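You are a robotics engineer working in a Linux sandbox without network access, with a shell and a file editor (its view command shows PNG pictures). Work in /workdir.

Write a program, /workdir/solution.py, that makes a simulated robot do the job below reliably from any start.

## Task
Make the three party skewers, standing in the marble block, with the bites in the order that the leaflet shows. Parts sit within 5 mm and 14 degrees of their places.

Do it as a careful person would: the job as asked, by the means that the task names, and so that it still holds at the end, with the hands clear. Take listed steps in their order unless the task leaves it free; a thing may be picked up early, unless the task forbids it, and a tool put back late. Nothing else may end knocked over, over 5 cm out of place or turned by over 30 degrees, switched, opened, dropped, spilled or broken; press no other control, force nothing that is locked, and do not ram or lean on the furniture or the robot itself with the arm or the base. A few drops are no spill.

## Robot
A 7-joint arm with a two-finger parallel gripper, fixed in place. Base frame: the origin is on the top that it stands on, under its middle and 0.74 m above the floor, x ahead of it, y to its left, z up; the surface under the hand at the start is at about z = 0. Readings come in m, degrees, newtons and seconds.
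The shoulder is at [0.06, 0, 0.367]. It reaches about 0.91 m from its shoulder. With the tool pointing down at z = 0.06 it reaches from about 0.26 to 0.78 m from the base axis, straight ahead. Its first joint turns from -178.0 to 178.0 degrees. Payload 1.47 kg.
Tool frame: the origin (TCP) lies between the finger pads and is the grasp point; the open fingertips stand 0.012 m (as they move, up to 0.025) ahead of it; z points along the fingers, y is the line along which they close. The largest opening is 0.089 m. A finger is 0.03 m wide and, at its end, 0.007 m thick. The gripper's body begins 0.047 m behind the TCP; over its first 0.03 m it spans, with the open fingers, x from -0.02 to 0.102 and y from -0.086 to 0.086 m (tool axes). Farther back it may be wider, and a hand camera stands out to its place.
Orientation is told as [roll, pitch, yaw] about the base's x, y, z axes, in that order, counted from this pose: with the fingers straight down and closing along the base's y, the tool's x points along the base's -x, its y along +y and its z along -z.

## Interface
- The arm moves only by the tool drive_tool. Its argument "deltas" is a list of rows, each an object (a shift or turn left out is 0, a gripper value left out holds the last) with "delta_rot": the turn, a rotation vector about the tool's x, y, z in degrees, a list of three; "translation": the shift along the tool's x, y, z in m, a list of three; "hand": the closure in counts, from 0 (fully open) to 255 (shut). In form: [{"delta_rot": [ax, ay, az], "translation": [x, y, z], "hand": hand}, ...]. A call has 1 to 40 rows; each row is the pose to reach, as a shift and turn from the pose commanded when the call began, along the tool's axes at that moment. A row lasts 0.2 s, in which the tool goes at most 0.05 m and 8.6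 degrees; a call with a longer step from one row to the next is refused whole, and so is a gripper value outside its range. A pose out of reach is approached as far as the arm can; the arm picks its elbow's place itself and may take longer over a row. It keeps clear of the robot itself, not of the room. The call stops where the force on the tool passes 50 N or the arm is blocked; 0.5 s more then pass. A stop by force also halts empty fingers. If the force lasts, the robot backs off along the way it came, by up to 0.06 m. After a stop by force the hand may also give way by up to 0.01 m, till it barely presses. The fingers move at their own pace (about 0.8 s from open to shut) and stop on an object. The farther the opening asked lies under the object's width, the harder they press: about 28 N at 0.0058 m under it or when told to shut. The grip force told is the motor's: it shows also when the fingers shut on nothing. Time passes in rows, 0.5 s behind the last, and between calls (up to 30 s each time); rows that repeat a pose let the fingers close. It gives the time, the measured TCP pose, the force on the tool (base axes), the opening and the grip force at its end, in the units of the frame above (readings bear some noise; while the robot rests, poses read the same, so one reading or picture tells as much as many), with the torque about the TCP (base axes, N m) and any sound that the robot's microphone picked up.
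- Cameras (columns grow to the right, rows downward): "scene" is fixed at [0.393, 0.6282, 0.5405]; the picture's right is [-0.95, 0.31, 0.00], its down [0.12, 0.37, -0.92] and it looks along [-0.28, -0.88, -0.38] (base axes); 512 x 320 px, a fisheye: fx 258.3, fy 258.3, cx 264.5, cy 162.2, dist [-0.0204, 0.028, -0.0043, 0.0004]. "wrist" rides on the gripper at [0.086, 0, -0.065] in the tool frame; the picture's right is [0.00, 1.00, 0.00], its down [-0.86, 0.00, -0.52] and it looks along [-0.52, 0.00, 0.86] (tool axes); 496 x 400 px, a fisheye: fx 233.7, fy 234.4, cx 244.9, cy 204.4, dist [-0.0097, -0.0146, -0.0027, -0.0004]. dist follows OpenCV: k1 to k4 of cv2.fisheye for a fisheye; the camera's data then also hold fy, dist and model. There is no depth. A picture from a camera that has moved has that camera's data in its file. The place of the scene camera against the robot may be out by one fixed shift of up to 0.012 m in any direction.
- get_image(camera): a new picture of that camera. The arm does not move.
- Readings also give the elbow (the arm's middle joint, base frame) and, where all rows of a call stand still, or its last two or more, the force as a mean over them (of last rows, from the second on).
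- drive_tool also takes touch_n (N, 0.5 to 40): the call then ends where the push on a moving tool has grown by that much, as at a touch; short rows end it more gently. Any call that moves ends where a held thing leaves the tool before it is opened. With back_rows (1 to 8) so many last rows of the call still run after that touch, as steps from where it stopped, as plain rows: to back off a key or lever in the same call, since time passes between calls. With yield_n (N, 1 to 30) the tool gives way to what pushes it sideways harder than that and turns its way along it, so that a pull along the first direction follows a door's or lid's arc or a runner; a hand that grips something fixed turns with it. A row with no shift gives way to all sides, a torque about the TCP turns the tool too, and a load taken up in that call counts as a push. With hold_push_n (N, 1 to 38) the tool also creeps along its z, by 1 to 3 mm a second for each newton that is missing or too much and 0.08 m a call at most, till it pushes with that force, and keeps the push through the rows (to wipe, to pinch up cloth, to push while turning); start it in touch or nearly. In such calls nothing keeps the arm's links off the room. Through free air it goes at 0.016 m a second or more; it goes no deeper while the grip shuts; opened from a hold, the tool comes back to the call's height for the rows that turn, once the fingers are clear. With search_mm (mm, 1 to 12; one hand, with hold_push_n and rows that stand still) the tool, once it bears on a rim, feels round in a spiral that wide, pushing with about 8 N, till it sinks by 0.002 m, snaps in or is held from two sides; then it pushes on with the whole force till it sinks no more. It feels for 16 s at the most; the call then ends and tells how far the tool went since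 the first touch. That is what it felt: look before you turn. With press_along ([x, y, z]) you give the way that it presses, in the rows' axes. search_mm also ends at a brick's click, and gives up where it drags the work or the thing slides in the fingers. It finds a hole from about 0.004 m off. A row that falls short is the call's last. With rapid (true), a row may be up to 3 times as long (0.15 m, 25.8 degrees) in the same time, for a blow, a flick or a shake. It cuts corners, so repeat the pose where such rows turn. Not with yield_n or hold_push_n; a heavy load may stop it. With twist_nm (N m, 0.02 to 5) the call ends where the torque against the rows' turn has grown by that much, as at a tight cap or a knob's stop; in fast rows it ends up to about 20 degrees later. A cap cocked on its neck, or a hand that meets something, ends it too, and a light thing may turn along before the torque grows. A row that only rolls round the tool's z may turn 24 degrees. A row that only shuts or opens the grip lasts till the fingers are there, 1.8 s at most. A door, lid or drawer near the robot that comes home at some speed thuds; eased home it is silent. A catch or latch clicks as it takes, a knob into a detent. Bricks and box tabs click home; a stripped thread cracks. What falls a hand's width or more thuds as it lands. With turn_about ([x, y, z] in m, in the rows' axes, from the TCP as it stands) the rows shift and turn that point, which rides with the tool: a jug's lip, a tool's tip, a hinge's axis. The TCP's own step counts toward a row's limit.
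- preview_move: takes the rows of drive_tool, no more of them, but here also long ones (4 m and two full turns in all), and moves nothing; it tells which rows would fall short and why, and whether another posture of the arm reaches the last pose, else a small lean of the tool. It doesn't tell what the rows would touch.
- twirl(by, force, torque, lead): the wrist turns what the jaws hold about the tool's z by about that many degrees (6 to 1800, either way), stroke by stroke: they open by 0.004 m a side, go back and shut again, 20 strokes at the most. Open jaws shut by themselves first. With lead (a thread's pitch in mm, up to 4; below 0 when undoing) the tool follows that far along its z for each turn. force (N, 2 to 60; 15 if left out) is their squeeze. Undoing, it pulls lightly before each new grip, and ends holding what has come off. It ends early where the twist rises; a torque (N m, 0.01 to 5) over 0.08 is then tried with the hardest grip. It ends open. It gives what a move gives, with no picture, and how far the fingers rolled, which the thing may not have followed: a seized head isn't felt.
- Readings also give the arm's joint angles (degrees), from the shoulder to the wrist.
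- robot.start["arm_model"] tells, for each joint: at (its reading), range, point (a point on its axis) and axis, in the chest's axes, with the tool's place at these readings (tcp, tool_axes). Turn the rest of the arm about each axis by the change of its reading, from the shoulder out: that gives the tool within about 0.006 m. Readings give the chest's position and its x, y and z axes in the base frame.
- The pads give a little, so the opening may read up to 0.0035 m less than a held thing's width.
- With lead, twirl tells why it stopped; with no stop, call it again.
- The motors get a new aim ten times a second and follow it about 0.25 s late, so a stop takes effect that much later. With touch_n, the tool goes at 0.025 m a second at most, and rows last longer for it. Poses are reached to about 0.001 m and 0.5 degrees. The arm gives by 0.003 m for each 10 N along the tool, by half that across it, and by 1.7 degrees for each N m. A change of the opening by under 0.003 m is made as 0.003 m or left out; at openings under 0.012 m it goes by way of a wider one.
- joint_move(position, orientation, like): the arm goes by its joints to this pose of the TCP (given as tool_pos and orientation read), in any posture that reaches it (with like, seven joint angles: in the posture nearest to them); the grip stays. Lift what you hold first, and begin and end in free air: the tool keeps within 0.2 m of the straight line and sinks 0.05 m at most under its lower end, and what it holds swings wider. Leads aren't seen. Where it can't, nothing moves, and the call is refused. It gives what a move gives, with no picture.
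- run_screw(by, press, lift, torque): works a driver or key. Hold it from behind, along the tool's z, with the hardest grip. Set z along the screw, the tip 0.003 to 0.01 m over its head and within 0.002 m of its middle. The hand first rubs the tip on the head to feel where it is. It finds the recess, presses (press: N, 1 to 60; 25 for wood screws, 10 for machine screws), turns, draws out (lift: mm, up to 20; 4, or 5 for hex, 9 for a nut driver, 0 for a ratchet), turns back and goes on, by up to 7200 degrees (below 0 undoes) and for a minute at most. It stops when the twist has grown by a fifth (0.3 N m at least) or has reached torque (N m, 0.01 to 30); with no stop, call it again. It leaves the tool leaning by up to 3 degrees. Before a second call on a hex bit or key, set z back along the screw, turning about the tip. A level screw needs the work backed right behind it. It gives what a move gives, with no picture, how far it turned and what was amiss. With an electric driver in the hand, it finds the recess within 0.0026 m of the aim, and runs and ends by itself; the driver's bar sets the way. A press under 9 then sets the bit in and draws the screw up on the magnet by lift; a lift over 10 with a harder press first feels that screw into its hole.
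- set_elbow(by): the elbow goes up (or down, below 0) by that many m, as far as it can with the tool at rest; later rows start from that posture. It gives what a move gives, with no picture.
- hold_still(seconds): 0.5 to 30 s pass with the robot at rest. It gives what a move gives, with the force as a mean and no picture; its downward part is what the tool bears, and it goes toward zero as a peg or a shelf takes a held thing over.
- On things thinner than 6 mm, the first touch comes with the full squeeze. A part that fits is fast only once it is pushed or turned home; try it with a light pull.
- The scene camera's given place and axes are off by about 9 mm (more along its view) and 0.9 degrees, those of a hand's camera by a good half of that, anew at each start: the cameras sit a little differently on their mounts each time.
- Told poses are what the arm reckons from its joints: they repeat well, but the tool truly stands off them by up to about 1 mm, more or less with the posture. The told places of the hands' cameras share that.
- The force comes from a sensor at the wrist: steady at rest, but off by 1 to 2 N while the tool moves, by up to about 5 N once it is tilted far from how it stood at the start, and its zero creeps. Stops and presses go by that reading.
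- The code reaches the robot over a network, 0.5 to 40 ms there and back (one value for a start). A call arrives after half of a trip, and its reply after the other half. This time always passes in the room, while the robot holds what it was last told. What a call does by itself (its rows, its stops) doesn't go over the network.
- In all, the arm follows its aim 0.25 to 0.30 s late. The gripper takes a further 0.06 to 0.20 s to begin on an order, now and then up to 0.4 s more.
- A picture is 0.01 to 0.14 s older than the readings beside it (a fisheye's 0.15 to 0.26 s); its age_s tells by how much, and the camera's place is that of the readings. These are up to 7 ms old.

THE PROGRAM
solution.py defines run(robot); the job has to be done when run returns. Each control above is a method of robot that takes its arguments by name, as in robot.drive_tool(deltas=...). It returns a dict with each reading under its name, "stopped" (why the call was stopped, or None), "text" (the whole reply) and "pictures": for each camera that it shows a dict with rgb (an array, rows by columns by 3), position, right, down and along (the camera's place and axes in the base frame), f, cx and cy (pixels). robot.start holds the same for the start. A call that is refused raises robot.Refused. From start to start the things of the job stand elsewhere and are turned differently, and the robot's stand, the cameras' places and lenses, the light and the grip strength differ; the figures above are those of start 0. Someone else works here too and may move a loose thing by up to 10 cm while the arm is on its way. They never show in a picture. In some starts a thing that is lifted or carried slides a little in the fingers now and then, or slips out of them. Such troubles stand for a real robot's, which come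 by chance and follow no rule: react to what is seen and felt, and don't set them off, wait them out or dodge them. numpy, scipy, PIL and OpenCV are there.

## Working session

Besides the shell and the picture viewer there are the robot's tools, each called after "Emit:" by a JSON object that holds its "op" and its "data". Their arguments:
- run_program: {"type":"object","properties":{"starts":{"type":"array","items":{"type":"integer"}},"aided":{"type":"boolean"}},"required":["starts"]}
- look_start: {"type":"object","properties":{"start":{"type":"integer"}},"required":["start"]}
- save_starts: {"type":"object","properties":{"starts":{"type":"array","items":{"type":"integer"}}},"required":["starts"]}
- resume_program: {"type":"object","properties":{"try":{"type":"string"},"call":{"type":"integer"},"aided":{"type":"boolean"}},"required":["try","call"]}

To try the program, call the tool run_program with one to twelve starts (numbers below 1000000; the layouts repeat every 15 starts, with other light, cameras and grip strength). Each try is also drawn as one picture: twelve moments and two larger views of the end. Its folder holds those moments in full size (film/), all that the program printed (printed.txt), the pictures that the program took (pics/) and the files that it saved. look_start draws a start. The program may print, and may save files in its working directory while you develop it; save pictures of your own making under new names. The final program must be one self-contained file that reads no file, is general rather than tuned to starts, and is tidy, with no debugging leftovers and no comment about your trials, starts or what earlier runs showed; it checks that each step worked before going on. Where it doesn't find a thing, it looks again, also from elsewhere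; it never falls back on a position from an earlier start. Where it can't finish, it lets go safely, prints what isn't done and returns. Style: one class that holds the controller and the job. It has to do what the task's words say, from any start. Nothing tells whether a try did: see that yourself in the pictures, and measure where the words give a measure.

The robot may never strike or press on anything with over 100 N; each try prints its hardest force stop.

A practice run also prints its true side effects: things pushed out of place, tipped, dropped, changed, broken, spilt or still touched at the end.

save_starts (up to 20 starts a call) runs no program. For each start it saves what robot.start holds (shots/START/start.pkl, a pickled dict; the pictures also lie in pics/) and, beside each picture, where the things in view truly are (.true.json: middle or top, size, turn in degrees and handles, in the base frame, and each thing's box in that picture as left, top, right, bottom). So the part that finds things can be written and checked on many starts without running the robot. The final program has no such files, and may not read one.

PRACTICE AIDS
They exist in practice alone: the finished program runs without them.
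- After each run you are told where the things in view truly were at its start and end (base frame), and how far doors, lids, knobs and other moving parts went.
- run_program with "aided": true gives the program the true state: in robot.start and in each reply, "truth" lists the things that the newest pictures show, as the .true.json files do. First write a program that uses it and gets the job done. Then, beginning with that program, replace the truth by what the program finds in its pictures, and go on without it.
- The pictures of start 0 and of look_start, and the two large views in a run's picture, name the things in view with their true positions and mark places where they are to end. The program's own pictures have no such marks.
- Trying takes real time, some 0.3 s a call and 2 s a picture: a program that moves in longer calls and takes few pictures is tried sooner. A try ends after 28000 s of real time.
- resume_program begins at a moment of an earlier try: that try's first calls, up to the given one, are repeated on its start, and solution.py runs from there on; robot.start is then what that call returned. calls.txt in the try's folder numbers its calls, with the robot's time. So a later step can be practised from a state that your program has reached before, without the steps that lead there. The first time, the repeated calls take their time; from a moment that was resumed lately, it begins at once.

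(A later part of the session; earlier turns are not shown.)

```bash
cd /workdir/dev; cat p0.py p1.py
```

```text
"""Makes three party skewers in the marble block, with the bites in the order that the leaflet shows.

All seeing is done with the wrist camera, whose place on the hand is first measured against the block. Things are found
by their colour and measured by fitting their outlines to the edges in the pictures. The picks are stood in the block,
then the bites are threaded on layer by layer, and each is checked in a picture. What has been moved or has slipped out
of the fingers is searched for and taken up again.

Lengths are in metres and angles in degrees, in the base frame unless tool axes are named. A thing is a record with
its `kind`, its `centre` and its `frame`, a matrix whose columns are its own axes.
"""
from itertools import product
from types import SimpleNamespace as Record

import cv2
import numpy as np
from scipy.optimize import least_squares
from scipy.sparse.csgraph import dijkstra
from scipy.spatial.transform import Rotation

AHEAD, LEFT, UP = np.eye(3)
FLAT = np.array([1.0, 1.0, 0.0])
ALL_SIDES = np.arange(0, 360, 30)

# The hand, in tool axes, the heights that it works at, and how far one leg of its way may stray from a straight line.
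TOOL_DOWN = np.diag([-1.0, 1.0, -1.0])
FULL_OPENING, FINGERTIP, FINGER_HALF_WIDTH, PALM = 0.0887, 0.025, 0.015, -0.047
CAMERA_IN_TOOL = np.array([0.086, 0.0, -0.065])
CAMERA_SIGHT = np.array([-0.516, 0.0, 0.857])
SURVEY_HEIGHT, HIGHEST = 0.33, 0.35
GREATEST_BOW = np.array([0.14, 0.14, 0.04])

# The kit. A size is a width and a height.
TRAY_HALF = np.array([0.11, 0.14, 0.0])
TRAY_FLOOR, TRAY_RIM = 0.004, 0.011
HOLDER_HALF = np.array([0.085, 0.015, 0.0])
HOLDER_TOP, HOLDER_PITCH = 0.018, 0.06
BLOCK_HALF = np.array([0.105, 0.0375, 0.016])
BLOCK_TOP, VEIN_STEP = 0.032, 0.001
HOLE_PITCH, HOLE_RADIUS, HOLE_FLOOR = 0.0702, 0.0064, 0.008
PICK_LENGTH, GUARD_TOP, HANDLE_WIDTH = 0.14, 0.04, 0.012
PICK_TIP = HOLE_FLOOR + PICK_LENGTH
PICK_RISES = np.array([-6, 0, 6, 12, 19, 27, 35, 43, 51, 59, 66, 73, 80, 87])
SIZES = {"cheddar": (0.023, 0.020), "salami": (0.030, 0.016), "cucumber": (0.033, 0.016),
         "tomato": (0.028, 0.023), "mozzarella": (0.028, 0.022), "olive": (0.021, 0.021),
         "pick": (0.004, PICK_LENGTH)}
BORES = {"cheddar": 0.0065, "salami": 0.0075, "cucumber": 0.0075, "tomato": 0.008, "mozzarella": 0.008, "olive": 0.008}
ROUND = ("tomato", "mozzarella", "olive")

# Colours: a tray's redness and yellowness against the table, and each bite's hue, depth of colour and paleness.
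TRAY_TINT = np.array([-0.23, -0.31])
COLOURS = {"cheddar": (20, 1.65, 0.1), "salami": (3, 0.72, 0.15), "cucumber": (93, 1.0, 0.66),
           "tomato": (2, 1.35, 0.1), "mozzarella": (41, 0.5, 1.35), "olive": (68, 0.28, 0.15)}
CUCUMBER_RIND = (100, 0.08, 0.04)

# The leaflet, its drawing of the finished block, and the inks of the bites there as parts of the paper's white.
LEAFLET_HALF = np.array([0.21, 0.15, 0.0])
LEAFLET_SLOPE = 60.5
DRAWN_SCALE, DRAWN_SLANT = 0.4, 0.1
PRINTED = {"cheddar": (0.63, 0.36, 0.18), "salami": (0.38, 0.18, 0.17), "cucumber": (0.22, 0.26, 0.18),
           "tomato": (0.6, 0.19, 0.17), "mozzarella": (0.74, 0.72, 0.67), "olive": (0.37, 0.35, 0.19)}
ORDERS = list(product(PRINTED, repeat=4))

# The opening to ask for, so that a thing is held and not dented.
SQUEEZES = {"cheddar": 0.0205, "salami": 0.0267, "cucumber": 0.0292, "tomato": 0.0229, "mozzarella": 0.0227,
            "olive": 0.0169, "pick": 0.0}

# Ways to hold a thing: how far off its middle (across the fingers, along its axis), how much wider the fingers open,
# how far they reach below it, and what the planner charges for it. The tilts of a thing in the hand have charges too,
# and so has the detour of setting it down to take it afresh.
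GRASP_LEANS = (30, 0, 38, 10, 20, -10, -20, -30, -38, 50, -50, 60)
BITE_HOLDS = [Record(across=across, along=0, play=play, dip=dip, cost=cost) for across, play, dip, cost in (
    (None, 0.014, 0.02, 0), (0, 0.009, 0.02, 9), (0.007, 0.008, 0.02, 12), (-0.007, 0.008, 0.02, 12),
    (0.011, 0.006, 0.02, 20), (-0.011, 0.006, 0.02, 20), (None, 0.006, 0.009, 20), (0, 0.006, 0.003, 22))]
PICK_HOLDS = [Record(across=0, along=along, play=play, dip=dip, cost=cost) for along, play, dip, cost in (
    (0.042, 0.02, 0.02, 0), (0.008, 0.02, 0.02, 5), (0.042, 0.011, 0.02, 12), (0.025, 0.011, 0.02, 12),
    (-0.005, 0.016, 0.02, 12), (0.042, 0.011, 0.006, 18), (0.02, 0.011, 0.006, 20), (-0.054, 0.012, 0.02, 0),
    (-0.048, 0.008, 0.003, 8))]
BITE_TILTS = {-60: 14, -38: 6, -30: 4, -20: 5, -10: 7, 0: 7, 10: 6, 20: 3, 30: 0, 38: 1, 50: 5, 60: 7, 78: 12}
PICK_TILTS = {-60: 14, -35: 6, -20: 3, -10: 1.5, 0: 0, 10: 0.5, 20: 1.5, 30: 2.5, 60: 7, 90: 14}
DETOUR = 30

# The steps by which a hole or a tip is felt for, the depth that shows it found, and how often a thing is tried.
PROBES = [(0, 0), (0, 1), (0, -1), (1, 0), (-1, 0), (2, 0), (-2, 0), (1, 1), (-1, -1), (1, -1), (-1, 1)]
WELL_IN = 0.013
ATTEMPTS = 20


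# Geometry

def altered(record, **changes):
    return Record(**{**vars(record), **changes})


def turn(axis, degrees):
    """The rotation about a unit axis, for one angle or many."""
    cross = np.cross(np.eye(3), axis)
    angle = np.radians(degrees)[..., None, None]
    return np.eye(3) + np.sin(angle) * cross + (1 - np.cos(angle)) * (cross @ cross)


def compass(heading):
    return turn(UP, heading) @ AHEAD


def heading_of(vector):
    return np.degrees(np.arctan2(vector[..., 1], vector[..., 0]))


def wrap(degrees, period=360.0):
    return (degrees + period / 2) % period - period / 2


def fan(heading, *spreads):
    """A heading, and those that lie the given angles to either side of it."""
    return heading + np.r_[0, np.outer(spreads, [-1, 1]).ravel()]


def length(vector):
    return np.linalg.norm(vector, axis=-1)


def attitude(heading, tilt):
    """Tool axes with the camera's side facing `heading` and raised by `tilt`."""
    return turn(UP, np.add(heading, 180.0)) @ TOOL_DOWN @ turn(LEFT, tilt)


def leaning(axis):
    """The axes of a thing whose own z lies along `axis` and whose y is level."""
    return turn(UP, heading_of(axis)) @ turn(LEFT, np.degrees(np.arccos(np.clip(axis[..., 2], -1, 1))))


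def upright(thing):
    return thing.frame[2, 2] > 0.985


def seating(thing, axes):
    """By how much a thing's axis leans along the fingers' faces, and how far it is twisted out of them, in degrees."""
    axis = axes.T @ thing.frame[:, 2]
    if thing.kind != "pick" and axis[2] > 0:
        axis = -axis
    twist = np.degrees(np.arcsin(min(abs(axis[1]), 1)))
    if thing.kind == "cheddar" and upright(thing):
        twist = abs(wrap(heading_of(axes[:, 1]) - heading_of(thing.frame[:, 1]), 90))
    return round(np.degrees(np.arctan2(axis[0], -axis[2]))), twist


def box(centre, half, axes=np.eye(3)):
    return np.asarray(centre, float), np.asarray(half, float), axes


def block_at(centre, frame):
    return Record(kind="block", centre=centre * FLAT, frame=frame)


def bounds(thing):
    width, height = SIZES[thing.kind]
    return box(thing.centre, np.maximum([width / 2, width / 2, height / 2], 0.006), thing.frame)


def distance_from(boxes, points):
    """How far each point lies outside the nearest box; negative inside."""
    least = np.full(points.shape[:-1], np.inf)
    for centre, half, axes in boxes:
        beyond = np.abs((points - centre) @ axes) - half
        least = np.minimum(least, length(np.maximum(beyond, 0)) + np.minimum(beyond.max(-1), 0))
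    return least


def floor_height(floors, points):
    """How high the top lies that a thing at each of these points would rest on."""
    tops = [floor[1][2] * (distance_from([floor], points * FLAT) <= 0) for floor in floors]
    return np.max([np.zeros(points.shape[:-1])] + tops, 0)


def hand_spheres(opening):
    """Spheres (x, y, z, radius) that cover the hand and wrist, in tool axes."""
    side = [(x, opening / 2 + 0.004, z, 0.0045) for x in (-0.011, 0, 0.011) for z in (0.021, 0.011)]
    side += [(x, opening / 2 + 0.008, z, 0.008) for x in (-0.008, 0.008) for z in (-0.001, -0.015)]
    side += [(x, opening / 2 + 0.022, z, 0.011) for x in (-0.005, 0.005) for z in (-0.025, -0.04)]
    side += [(x, y, -0.06, 0.013) for x in (-0.01, 0.01) for y in (0.008, 0.024, 0.04)]
    side += [(0, opening / 2 + 0.033, -0.06, 0.01), (0, 0.027, -0.085, 0.029), (0, 0.018, -0.115, 0.035),
             (-0.046, 0.012, -0.092, 0.017), (-0.046, 0.012, -0.114, 0.017)]
    middle = [(0, 0, -0.085, 0.029), (0.05, 0, -0.118, 0.009), (0.067, 0, -0.104, 0.009), (0.089, 0, -0.081, 0.023)]
    middle += [(0, 0, z, 0.044) for z in (-0.15, -0.19, -0.23, -0.255)]
    return np.array(side + [(x, -y, z, r) for x, y, z, r in side] + middle)

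# Pictures

def project(view, points):
    """The pixels at which the fisheye shows the points."""
    local = (points - view.eye) @ view.axes
    radius = length(local[..., :2]) + 1e-9
    angle = np.arctan2(radius, local[..., 2])
    bent = angle * np.polyval(view.lens, np.minimum(angle, 1.3) ** 2)
    return local[..., :2] * (bent / radius)[..., None] * view.focus + view.middle


def mounted(view, mount):
    """The view with its camera shifted and turned, in the camera's own axes."""
    spin = Rotation.from_rotvec(mount[3:]).as_matrix()
    return altered(view, eye=view.eye + view.axes @ mount[:3], axes=view.axes @ spin)


def make_view(picture, mount, hand):
    """A picture with its camera's place, put right by `mount`, and a mask of what the spheres of `hand` leave free."""
    told = Rotation.from_matrix(np.array([picture["right"], picture["down"], picture["along"]]).T)
    view = Record(eye=np.array(picture["position"]), axes=told.as_matrix(), rgb=np.float32(picture["rgb"]),
                  focus=np.array([picture["f"], picture["fy"]]), middle=np.array([picture["cx"], picture["cy"]]),
                  lens=[*picture["dist"][::-1], 1])
    view = mounted(view, mount)
    height, width = view.rgb.shape[:2]
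    view.free = np.zeros((height, width), np.float32)
    cv2.circle(view.free, (width // 2, height // 2), width // 2 - 10, 1, -1)
    view.free[height * 7 // 8:] = 0
    for pixel, sphere in zip(project(view, hand[:, :3]), hand):
        radius = 2 + view.focus[0] * sphere[3] / length(sphere[:3] - view.eye)
        cv2.circle(view.free, np.int32(pixel).tolist(), int(radius), 0, -1)
    view.edges = [edge_map(view.rgb, blur) for blur in (1.3, 0.5)]
    return view


def edge_map(rgb, blur):
    """Products of the picture's slopes, at twice its size, from which the contrast across any line follows."""
    grey = rgb.mean(2)
    vivid = cv2.resize(2 * rgb - grey[..., None], None, fx=2, fy=2, interpolation=cv2.INTER_CUBIC)
    vivid = cv2.GaussianBlur(vivid, (0, 0), 2 * blur)
    right, down = (cv2.Scharr(vivid, -1, dx, 1 - dx) * (0.5 + blur) / 16 for dx in (1, 0))
    light = cv2.resize(cv2.GaussianBlur(grey, (0, 0), 4), None, fx=2, fy=2) + 30
    return np.dstack([(right ** 2).sum(2), (down ** 2).sum(2), (right * down).sum(2)]) / light[..., None] ** 2


def sample(image, pixels):
    flat = np.float32(pixels).reshape(-1, pixels.shape[-2], 2)
    return cv2.remap(image, flat, None, cv2.INTER_LINEAR).reshape(pixels.shape[:-1] + image.shape[2:])


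def mean_over(image, region):
    """For each pixel, the image's mean over a region round it."""
    return cv2.filter2D(image, -1, np.float32(region / region.sum()), borderType=cv2.BORDER_CONSTANT)


def tint(rgb):
    """Redness, yellowness and brightness on scales that the light only shifts."""
    red, green, blue = np.moveaxis(np.log(rgb + 4), -1, 0)
    return np.stack([red - green, green - blue, green], -1)


def patch(centre, axes, half, step):
    """A grid of points on the plane of the first two axes."""
    across, along = (np.arange(-round(h / step), round(h / step) + 1) * step for h in half)
    return centre + across[None, :, None] * axes[:, 0] + along[:, None, None] * axes[:, 1]


# Outlines

def circle(radius, height=0.0, count=24):
    return compass(np.arange(count) * 360 / count) * radius + UP * height


def shape(kind, standing=False):
    """The convex parts of a thing as points, and its sharp rims with the way each faces, in its own axes."""
    corners = np.array([[1, 1, 0], [-1, 1, 0], [-1, -1, 0], [1, -1, 0]])
    if kind == "block":
        top = corners * BLOCK_HALF + UP * BLOCK_TOP
        holes = [(circle(HOLE_RADIUS, BLOCK_TOP) + AHEAD * HOLE_PITCH * slot, UP) for slot in (-1, 0, 1)]
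        return [np.vstack([top, top * FLAT])], [(top, UP)] + holes
    if kind == "hole":
        return [], [(circle(HOLE_RADIUS, BLOCK_TOP), UP)]
    if kind == "tray":
        return [corners * TRAY_HALF + UP * TRAY_RIM], []
    if kind == "holder":
        top = corners * HOLDER_HALF + UP * HOLDER_TOP
        return [np.vstack([top, top * FLAT + UP * TRAY_FLOOR])], [(top, UP)]
    if kind == "leaflet":
        return [(corners + LEFT) * LEAFLET_HALF @ turn(AHEAD, LEAFLET_SLOPE).T], []
    if kind == "pick":
        foot, guard = (HOLDER_TOP - TRAY_FLOOR) * standing - PICK_LENGTH / 2, GUARD_TOP - PICK_LENGTH / 2
        parts = ([(0.002, guard), (0.002, 0.06)], [(0.009, guard - 0.0005), (0.009, guard)],
                 [(0.0057 if standing else 0.0037, foot), (0.0057, foot + 0.004), (0.0057, guard)])
        return [np.vstack([circle(*ring) for ring in part]) for part in parts], []
    radius, half = np.array(SIZES[kind]) / 2
    if kind in ROUND:
        levels = np.sin(np.linspace(-1.1, 1.1, 9))
        rings = [circle(radius * np.sqrt(1 - level ** 2), half * level / levels[-1]) for level in levels]
    else:
        rings = [(corners * radius if kind == "cheddar" else circle(radius)) + UP * z for z in (-half, half)]
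    bore = BORES[kind] / 2
    rims = [(circle(bore, half), UP), (circle(bore, -half), -UP)]
    return [np.vstack(rings)], rims + ([] if kind in ROUND else [(rings[0], -UP), (rings[1], UP)])


def outline(view, thing):
    """Points along the edges that a thing shows, and the pixel and the way across the edge at each."""
    parts, rims = shape(thing.kind, upright(thing) and thing.centre[2] < HOLDER_TOP + PICK_LENGTH / 2)
    loops = []
    for part in parts:
        points = thing.centre + part @ thing.frame.T
        local = (points - view.eye) @ view.axes
        hull = cv2.convexHull(np.float32(local[:, :2] / np.maximum(local[:, 2:], 0.01)), returnPoints=False)
        loops.append(points[hull[:, 0]])
    for rim, facing in rims:
        points = thing.centre + rim @ thing.frame.T
        sight = view.eye - points.mean(0)
        if sight @ thing.frame @ facing > 0.15 * length(sight):
            loops.append(points)
    points, ahead = [], []
    for loop in loops:
        loop = np.vstack([loop, loop[:1]])
        run = np.r_[0, np.cumsum(length(np.diff(project(view, loop), axis=0)))]
        stations = np.linspace(0, run[-1], int(np.clip(run[-1] / 2, 12, 90)), endpoint=False)
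        for found, shift in ((points, 0), (ahead, 0.2)):
            found.append(np.stack([np.interp(stations + shift, run, column) for column in loop.T], 1))
< truncated lines 313-428 >
...     points = guess[6:9] * FLAT + marks @ turn(UP, guess[8]).T
        return np.array([project(mounted(view, guess[:6]), points) for view in views]) - seen

    middling = sightings[len(sightings) // 2]
    guess = np.r_[np.zeros(6), middling.centre[:2], heading_of(middling.frame[:, 0])]
    for scale in (8, 1):
        guess = least_squares(lambda x: np.r_[misses(x).ravel(), x[:3] / 0.02, x[3:6] / 0.04], guess,
                              loss="cauchy", f_scale=scale, x_scale="jac").x
    return guess[:6], block_at(guess[6:9], turn(UP, guess[8])), length(misses(guess)).mean(1)


def read_recipe(view, leaflet):
    """How badly each order of four bites fits each skewer in the leaflet's drawing of the finished block."""
    step, face = 0.0005, leaflet.frame @ turn(AHEAD, LEAFLET_SLOPE)
    pixels = project(view, patch(leaflet.centre + face @ (LEAFLET_HALF * LEFT), face, LEAFLET_HALF[:2], step))
    free, ink = sample(view.free, pixels), sample(view.rgb, pixels)
    ink /= cv2.blur(cv2.morphologyEx(cv2.blur(ink, (9, 9)), cv2.MORPH_CLOSE, np.ones((101, 101))), (41, 41)) + 1
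    right, up, _ = np.moveaxis(patch(np.zeros(3), np.eye(3), (0.05, 0.05), step), -1, 0)
    up = up + DRAWN_SLANT * right
    drawn = (np.abs(right) < 0.044) & (np.abs(up) < 0.011)
    around = (np.abs(right) < 0.05) & (np.abs(up) < 0.016) & ~drawn
    pitch = DRAWN_SCALE * HOLE_PITCH
    stacks = (np.abs(wrap(right, pitch)) < 0.004) & (np.abs(right) < 0.04) & (np.abs(up - 0.027) < 0.015)
    dark, vivid = np.clip(1 - ink.max(2), 0, 0.7), np.ptp(ink, axis=2)
    means = [mean_over(image * free, region)
             for image, region in ((dark, drawn), (dark, around), (vivid, stacks), (1, stacks | drawn))]
    score = (means[0] - means[1] + means[2]) * (means[3] > 0.99)
    row, column = np.unravel_index(score.argmax(), score.shape)
    heights = DRAWN_SCALE * np.array([[SIZES[kind][1] for kind in order] for order in ORDERS]) + 0.0004
    levels = (heights.cumsum(1)[..., None] - heights[..., None] * [0.35, 0.5, 0.65]).reshape(len(ORDERS), -1)
    printed = np.repeat([[PRINTED[kind] for kind in order] for order in ORDERS], 3, 1)
    ink, costs = cv2.blur(ink, (11, 1)), []
    for offset in (-pitch, 0, pitch):
        rows = row + (0.0112 + levels - DRAWN_SLANT * offset) / step + np.arange(-2, 3)[:, None, None]
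        seen = sample(ink, np.stack([np.full_like(rows, column + offset / step), rows], -1))
        costs.append(length(np.sqrt(seen) - np.sqrt(printed)).mean(2).min(0))
    return np.array(costs) if score.max() > 0.55 else None


def best_recipe(costs):
    """The three orders that fit best and use every kind of bite twice, and by how much they beat the next."""
    fits = []
    for picks in product(*costs.argsort(1)[:, :25]):
        orders = [ORDERS[k] for k in picks]
        if sorted(sum(orders, ())) == sorted(2 * list(PRINTED)):
            fits.append((costs[range(3), picks].sum(), orders))
    fits = sorted(fits) + [(costs.min(1).sum() + 0.1, None)] * 2
    return fits[0][1], fits[1][0] - fits[0][0]


def find_trays(view, block):
    """The trays near the block, oblongs bluer than the table round it, and their colour, which serves as white."""
    step, trays = 0.006, []
    grid = patch(block.centre + UP * TRAY_RIM, np.eye(3), (0.55, 0.55), step)
    pixels = project(view, grid)
    free, colour = sample(view.free, pixels), tint(sample(view.rgb, pixels))
    beside = (np.abs((grid - block.centre) @ block.frame) < BLOCK_HALF + [0.03, 0.08, 1]).all(2)
    colour -= np.median(colour[beside & (free > 0.5)], 0)
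    blue = free * (np.clip(2.2 - length(colour[..., :2] - TRAY_TINT) / 0.1, 0, 1) * (colour[..., 2] > -0.5) - 0.4)
    offsets, scores = patch(np.zeros(3), np.eye(3), (0.21, 0.21), step), []
    for heading in range(0, 180, 6):
        beyond = (np.abs(offsets @ turn(UP, heading)) - TRAY_HALF)[..., :2].max(2)
        inside, ring = beyond < 0, (beyond > 0) & (beyond < 0.025)
        scores.append(mean_over(blue, inside) - mean_over(blue, ring))
    scores = np.array(scores)
    for _ in range(2):
        heading, row, column = np.unravel_index(scores.argmax(), scores.shape)
        tray = Record(kind="tray", centre=grid[row, column] - UP * TRAY_RIM, frame=turn(UP, 6 * heading))
        tray = fit_twice([view], tray, on_table(0.02, 5), on_table(0.006, 2, 0.008))
        inner = project(view, patch(tray.centre, tray.frame, TRAY_HALF[:2] * 0.9, 0.01))
        shown = sample(view.free, inner) > 0.5
        if scores.max() > 0.35 and tray.support > 0.45 and shown.mean() > 0.65:
            tray.centre, tray.colour = tray.centre * FLAT, np.median(tint(sample(view.rgb, inner))[shown], 0)
            trays.append(tray)
        scores[:, length(grid - grid[row, column]) < 0.25] = -1
    return trays


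def colour_misfit(view, centre, white, dark):
    """For each kind of bite, how unlike it the spot round `centre` is in hue, depth of colour and paleness.

    The light is judged by the nearest ground that is not on the boxes `dark`.
    """
    spot = project(view, centre + np.vstack([circle(radius) for radius in (0.005, 0.007, 0.009)]))
    ring = centre + np.vstack([circle(radius) for radius in (0.028, 0.05, 0.07)])
    ring = project(view, ring[distance_from(dark, ring * FLAT) > 0.008][:24])
    light = np.median(sample(view.rgb, ring)[:, 1]) + 4
    red, green, blue = ((sample(view.rgb, spot) + 4) / light / np.exp([white[0], 0, -white[1]])).T ** 2.2
    chroma = np.array([np.percentile(red - green, 65), np.percentile(green - blue, 65)])
    seen = np.array([heading_of(chroma), np.log(length(chroma) + 0.01), np.median(blue)])
    misfits = {kind: length((seen - [hue, np.log(depth), pale]) / [8, 0.3, 0.25])
               for kind, (hue, depth, pale) in COLOURS.items()}
    hue, depth, pale = CUCUMBER_RIND
    misfits["cucumber"] = min(misfits["cucumber"], length((seen - [hue, np.log(depth), pale]) / [16, 0.4, 0.06]))
    return misfits


def find_spots(view, reach, crowded):
    """Places where something of a bite's size differs in colour from all round it; closer set on `crowded` boxes."""
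    step, sight = 0.002, view.axes[:, 2]
    grid = patch(view.eye + sight * (0.016 - view.eye[2]) / sight[2], np.eye(3), (reach, reach), step)
    pixels = project(view, grid)
    free, colour = sample(view.free, pixels), tint(sample(view.rgb, pixels)) * np.float32([2, 2, 0.8])
    free *= length(grid - view.eye) < 1.6 * view.eye[2]
    inner, outer = cv2.GaussianBlur(colour, (0, 0), 0.005 / step), cv2.GaussianBlur(colour, (0, 0), 0.003 / step)
    shifts = np.int32(np.round(circle(0.024, count=10)[:, :2] / step))
    contrast = np.sort([length(inner - np.roll(outer, shift, (0, 1))) for shift in shifts], 0)[1]
    contrast = cv2.GaussianBlur(contrast, (0, 0), 1.5) * cv2.erode(free, np.ones((21, 21)))
    near, far = (cv2.dilate(contrast, np.ones((size, size))) for size in (7, 15))
    return grid[(contrast > 0.13) & (contrast == np.where(distance_from(crowded, grid) < 0.01, near, far))]


def bore_shade(views, bite, bores):
    """For many directions of a bite's bore, how much darker its mouth looks in the pictures than the food round it."""
    frames, shade = leaning(bores), 0.0
    for view in views:
        facing = bores @ (view.eye - bite.centre) / length(view.eye - bite.centre)
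        mouths = bite.centre + bores * np.sign(facing)[:, None] * SIZES[bite.kind][1] / 2
        inner, outer = (project(view, mouths[:, None] + circle(radius, count=12) @ frames.swapaxes(1, 2))
                        for radius in (0.0015, 0.006))
        dark, light = (np.log(sample(view.rgb, ring)[..., :2].max(2) + 4) for ring in (inner, outer))
        weight = np.clip(np.abs(facing) / 0.3 - 1, 0, 1) * sample(view.free, inner).min(1)
        shade = shade + weight * np.tanh(2 * (np.percentile(light, 30, axis=1) - dark.mean(1)))
    return shade


def find_attitude(views, bite):
    """A bite that may have tipped over, with the attitude that pictures from several sides show."""
    for reach in (0.008, 0.003):
        bite = fit(views, bite, on_table(reach, 0, reach))
    bores = np.concatenate([turn(UP, np.arange(0, 360, 8)) @ turn(LEFT, lean) @ UP for lean in range(2, 100, 8)])
    shades, frames, guesses = bore_shade(views, bite, bores), [bite.frame], []
    for _ in range(3):
        frames.append(leaning(bores[shades.argmax()]))
        shades[np.abs(bores @ frames[-1][:, 2]) > 0.9] = -np.inf
    for frame in frames:
        guess = altered(bite, frame=frame)
        for reach in (0.004, 0.002):
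            guess = fit(views, guess, any_way(guess, reach))
        guess.shade = bore_shade(views, guess, guess.frame[None, :, 2])[0]
        guesses.append(guess)
    return max(guesses, key=lambda guess: guess.support + 0.2 * guess.shade)


def ridge(left, middle, right):
    """From 0 to 1, how much a colour stands out from those on both sides of it."""
    left, right = (middle - left) * np.float32([1.5, 1.5, 1]), (middle - right) * np.float32([1.5, 1.5, 1])
    strength = np.maximum(np.sqrt(np.maximum((left * right).sum(-1), 0)) - length(left - right) / 4 - 0.03, 0)
    return strength / (strength + 0.08)


def find_streaks(view, grid, screens):
    """Thin straight streaks of about a pick's length over a square grid, each as its middle and direction."""
    pixels, size, streaks = project(view, grid), len(grid), []
    sights = np.linspace(grid[::6, ::6], 0.4 * grid[::6, ::6] + 0.6 * view.eye, 12)
    unscreened = cv2.resize(np.float32(distance_from(screens, sights).min(0) >= 0.004), (size, size))
    flat = np.dstack([tint(sample(view.rgb, pixels)), sample(view.free, pixels) * unscreened])
    for heading in range(0, 180, 4):
        spin = cv2.getRotationMatrix2D((size // 2, size // 2), heading, 1)
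        turned = cv2.blur(cv2.warpAffine(flat, spin, (size, size)), (7, 1))
        sides = [np.roll(turned, shift, 0) for shift in (-4, 0, 4)]
        line = cv2.blur(ridge(*(side[..., :3] for side in sides)) * sides[0][..., 3] * sides[2][..., 3], (45, 1))
        line -= 0.7 * cv2.dilate(np.maximum(np.roll(line, 80, 1), np.roll(line, -80, 1)), np.ones((5, 1)))
        for row, column in np.argwhere((line > 0.15) & (line == cv2.dilate(line, np.ones((15, 41))))):
            offset = np.array([column - size // 2, row - size // 2, 0]) * length(grid[0, 1] - grid[0, 0])
            middle = grid[size // 2, size // 2] + turn(UP, heading) @ offset
            streaks.append((line[row, column], middle, compass(heading)))
    kept = []
    for _, middle, along in sorted(streaks, key=lambda streak: -streak[0]):
        if len(kept) < 12 and all(length(middle - other) > 0.02 for other, _ in kept):
            kept.append((middle, along))
    return kept


def pick_support(views, feet, rods, white):
    """For many picks, given by their feet and directions, how clearly the pictures show rod and brown handle."""
    marks = []
    for handle, start, end, radius in ((False, 0.05, 0.135, 0.002), (True, 0.004, 0.034, 0.006)):
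        points = feet[:, None] + rods[:, None] * np.linspace(start, end, 10)[:, None]
        total, count = 0.0, 0.0
        for view in views:
            side, distance = np.cross(rods, feet - view.eye)[:, None], length(points - view.eye)
            shift = side * ((radius + 0.01 * distance) / length(side))[..., None]
            pixels = [project(view, points + shift * k) for k in (-1, 0, 1)]
            colours = [tint(sample(view.rgb, spot)) - white for spot in pixels]
            brown = np.clip((colours[1][..., 0] - 0.2) / 0.15, 0, 1)
            shown = sample(view.free, pixels[1]) * (length(side) > 0.25 * distance)
            fitting = brown * (0.3 + ridge(*colours)) if handle else (1 - brown / 2) * ridge(*colours)
            total, count = total + (shown * fitting).sum(1), count + shown.sum(1)
        marks.append(total / np.maximum(count, 15))
    return marks[0] * marks[1]


def find_pick(views, around, white, floors, sockets, screens, earlier=()):
    """The likeliest pick that stands, leans or lies round a place, clear of the screens.

    The guard of a standing pick hides much of its handle, so its outline alone may vouch for it.
    """
    feet = patch(around * FLAT, np.eye(3), (0.2, 0.2), 0.0025).reshape(-1, 3)
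    feet = feet[length((feet[:, None] - sockets) * FLAT).min(1) > 0.008]
    feet = np.vstack([feet + UP * floor_height(floors, feet)[:, None], sockets])
    groups = [(feet, np.tile(UP, (len(feet), 1)))]
    grid = patch(around * FLAT + UP * 0.012, np.eye(3), (0.27, 0.27), 0.0015)
    for view in views:
        for middle, along in find_streaks(view, grid, screens):
            sights = middle + along * np.arange(-0.13, 0.13, 0.004)[:, None] - view.eye
            heights = floor_height(floors, view.eye + sights) + HANDLE_WIDTH / 2
            feet = view.eye + sights * ((heights - view.eye[2]) / sights[:, 2])[:, None]
            normal = np.cross(along, view.eye - middle)
            rods = turn(normal / length(normal), np.r_[PICK_RISES, 180 - PICK_RISES]) @ along
            groups.append((np.repeat(feet, len(rods), 0), np.tile(rods, (len(feet), 1))))
    guesses = []
    for feet, rods in groups:
        centres = feet + rods * PICK_LENGTH / 2
        guards, tips = feet + rods * GUARD_TOP, feet + rods * PICK_LENGTH
        possible = (guards[:, 2] > floor_height(floors, guards) + 0.007) & (tips[:, 2] > floor_height(floors, tips))
        apart = distance_from(screens, centres + rods * np.array([-0.05, -0.01, 0.03])[:, None, None]).max(0) > 0.006
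        marks = pick_support(views, feet, rods, white) * apart * possible
        best = marks.argmax()
        guesses.append(Record(kind="pick", centre=centres[best], frame=leaning(rods[best]), likeness=marks[best]))
    guesses = sorted(guesses, key=lambda pick: -pick.likeness)[:4] + list(earlier)
    guesses = [fit_twice(views, pick, leeway_of(pick, 0.006), leeway_of(pick, 0.002)) for pick in guesses]
    for pick in guesses:
        rod = pick.frame[None, :, 2]
        pick.likeness = pick_support(views, pick.centre - rod * PICK_LENGTH / 2, rod, white)[0]
    pick = max(guesses, key=lambda pick: pick.support + pick.likeness)
    return altered(pick, likeness=max(pick.likeness, upright(pick) * (pick.support - 0.1)))


def find_holder(views, trays):
    """The picks' holder: the brownest strip that runs across a tray."""
    guesses = []
    for view, tray in product(views, trays):
        grid = patch(tray.centre + UP * HOLDER_TOP, tray.frame, (HOLDER_HALF[0], TRAY_HALF[1] - 0.02), 0.002)
        pixels = project(view, grid)
        brown = sample(view.free, pixels) * (tint(sample(view.rgb, pixels)) - tray.colour)[..., :2].min(2).clip(0, 0.4)
        strips = np.convolve(brown.mean(1), np.ones(15) / 15, "same")
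        guesses.append((strips.max(), grid[strips.argmax()].mean(0) * FLAT, tray.frame))
    _, centre, frame = max(guesses, key=lambda guess: guess[0])
    return fit(views, Record(kind="holder", centre=centre, frame=frame), on_table(0.012, 3))
```

```bash
cd /workdir/dev; sed -n 120,250p p1.py
```

```text
    points, ahead = [], []
    for loop in loops:
        loop = np.vstack([loop, loop[:1]])
        run = np.r_[0, np.cumsum(length(np.diff(project(view, loop), axis=0)))]
        stations = np.linspace(0, run[-1], int(np.clip(run[-1] / 2, 12, 90)), endpoint=False)
        for found, shift in ((points, 0), (ahead, 0.2)):
            found.append(np.stack([np.interp(stations + shift, run, column) for column in loop.T], 1))
    points = np.vstack(points)
    pixels = project(view, points)
    across = (project(view, np.vstack(ahead)) - pixels) @ [[0, 1], [-1, 0]]
    shown = sample(view.free, pixels) > 0.5
    return points[shown], pixels[shown], (across / (length(across)[:, None] + 1e-9))[shown]


def clarity(edges, pixels, across):
    """From 0 to 1, how clear an edge runs through each pixel at right angles to `across`."""
    xx, yy, xy = np.moveaxis(sample(edges, 2 * pixels + 0.5), -1, 0)
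    cos, sin = np.moveaxis(np.float32(across), -1, 0)
    power = np.abs(xx * cos ** 2 + yy * sin ** 2 + 2 * xy * cos * sin)
    contrast = np.maximum(np.sqrt(power) - 1.5 * np.sqrt(np.abs(xx + yy - power)) - 0.01, 0)
    return contrast / (contrast + 0.06)


def fit(views, thing, leeway, pull=0.01):
    """The thing, shifted and turned within the rows of `leeway` to where its edges match the pictures best.

    Its `support` tells, from 0 to 1, how much of its outline the pictures show there.
    """
    random, leeway = np.random.default_rng(0), np.array(leeway)
    found = altered(thing, support=0.0)
    leaders = np.zeros((1, len(leeway)))
    for spread, count, sharp, kept in ((1, 2500, 0, 10), (0.2, 800, 0, 3), (0.1, 500, 1, 1), (0.03, 300, 1, 1)):
        tries = np.resize(leaders, (count, len(leeway))) + spread * random.uniform(-1, 1, (count, len(leeway)))
        marks = []
        for view in views:
            points, pixels, across = outline(view, found)
            if len(points) > 10:
                nudges = leeway[:, None, :3] + np.cross(leeway[:, None, 3:], points - found.centre)
                effect = 100 * (project(view, points + 0.01 * nudges) - pixels)
                marks.append(clarity(view.edges[sharp], pixels + np.tensordot(tries - leaders[0], effect, 1), across))
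        if not marks:
            break
        support = np.hstack(marks).mean(1)
        ranks = np.argsort(pull * (tries ** 2).sum(1) - support)
        leaders, found.support = tries[ranks[:kept]], support[ranks[0]]
        found.centre = thing.centre + leaders[0] @ leeway[:, :3]
        found.frame = Rotation.from_rotvec(leaders[0] @ leeway[:, 3:]).as_matrix() @ thing.frame
    return found


def fit_twice(views, thing, coarse, fine):
    return fit(views, fit(views, thing, coarse), fine)


def on_table(reach, swing=0.0, rise=0.0):
    """Leeway for a thing that may have been shifted over the table and turned on it."""
    rows = np.diag([reach, reach, rise, 0, 0, np.radians(swing)])
    return rows[rows.any(1)]


def any_way(thing, reach):
    """Leeway for a thing that may have been shifted and tilted in any direction."""
    tilts = thing.frame.T[:2] * reach / (0.07 if thing.kind == "pick" else 0.02)
    return np.block([[np.eye(3) * reach, np.zeros((3, 3))], [np.zeros((2, 3)), tilts]])


def leeway_of(thing, reach):
    return on_table(reach, 10 if thing.kind == "cheddar" else 0) if upright(thing) else any_way(thing, reach)


# Finding things

def find_block(view, around, reach):
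    """The marble block: an oblong that is paler in colour than the table along both its sides."""
    step, guesses = 0.003, []
    grid = patch(around * FLAT + UP * BLOCK_TOP, np.eye(3), (reach + 0.11,) * 2, step)
    pixels = project(view, grid)
    free, colour = sample(view.free, pixels), tint(sample(view.rgb, pixels))
    warmth = colour[..., :2].sum(2)
    veins = np.minimum(np.abs(colour[..., 2] - cv2.blur(colour[..., 2], (5, 5))), 0.1)
    offsets = patch(np.zeros(3), np.eye(3), (0.13, 0.13), step)
    for heading in range(0, 180, 5):
        along, across, _ = np.moveaxis(offsets @ turn(UP, heading), -1, 0)
        means = []
        for image, region in ((warmth, (np.abs(along) < 0.1) & (np.abs(across) < 0.034)),
                              (warmth, (np.abs(along) < 0.09) & (np.abs(across - 0.06) < 0.018)),
                              (warmth, (np.abs(along) < 0.09) & (np.abs(across + 0.06) < 0.018)),
                              (veins, (np.abs(along) < 0.1) & (np.abs(across) < 0.034))):
            seen = mean_over(free, region)
            means.append(np.where(seen > 0.5, mean_over(free * image, region) / (seen + 1e-6), np.nan))
        score = np.nan_to_num(np.minimum(means[1], means[2]) - means[0] + 2 * means[3], nan=-1)
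        guesses.append((score.max(), heading, grid.reshape(-1, 3)[score.argmax()] * FLAT))
    _, heading, centre = max(guesses, key=lambda guess: guess[0])
    return fit_twice([view], block_at(centre, turn(UP, heading)), on_table(0.03, 5), on_table(0.008, 3, 0.012))


def veins_of(view, block, margin=0.0):
    """The fine pattern of light and dark on the block's top and a margin round it."""
    top = patch(block.centre * FLAT + UP * BLOCK_TOP, block.frame, BLOCK_HALF[:2] + margin, VEIN_STEP)
    pixels = project(view, top)
    light = tint(sample(view.rgb, pixels))[..., 2]
    detail = cv2.GaussianBlur(light, (0, 0), 1) - cv2.GaussianBlur(light, (0, 0), 4)
    return np.tanh(12 * detail) * sample(view.free, pixels)


def match_block(view, block, veins, reach, swing):
    """The block, shifted and turned to where the picture shows its known veins best."""
    guesses = []
    for frame in turn(UP, np.arange(-swing, swing + 1, 2)) @ block.frame:
        scores = cv2.matchTemplate(veins_of(view, altered(block, frame=frame), reach), veins, cv2.TM_CCORR_NORMED)
        down, right = (np.unravel_index(scores.argmax(), scores.shape) - (np.array(scores.shape) - 1) / 2) * VEIN_STEP
        centre = block.centre + frame @ [right, down, 0]
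        guesses.append(altered(block, centre=centre, frame=frame, likeness=scores.max()))
    return max(guesses, key=lambda guess: guess.likeness)


def solve_mount(views, sightings):
    """The camera's true place on the hand and the block's on the table, and how many pixels each sighting is off."""
    marks = patch(UP * BLOCK_TOP, np.eye(3), (0.09, 0.03), 0.03).reshape(-1, 3)[::2]
    seen = np.array([project(view, block.centre + marks @ block.frame.T) for view, block in zip(views, sightings)])

    def misses(guess):
        points = guess[6:9] * FLAT + marks @ turn(UP, guess[8]).T
        return np.array([project(mounted(view, guess[:6]), points) for view in views]) - seen

    middling = sightings[len(sightings) // 2]
    guess = np.r_[np.zeros(6), middling.centre[:2], heading_of(middling.frame[:, 0])]
    for scale in (8, 1):
        guess = least_squares(lambda x: np.r_[misses(x).ravel(), x[:3] / 0.02, x[3:6] / 0.04], guess,
                              loss="cauchy", f_scale=scale, x_scale="jac").x
    return guess[:6], block_at(guess[6:9], turn(UP, guess[8])), length(misses(guess)).mean(1)
```

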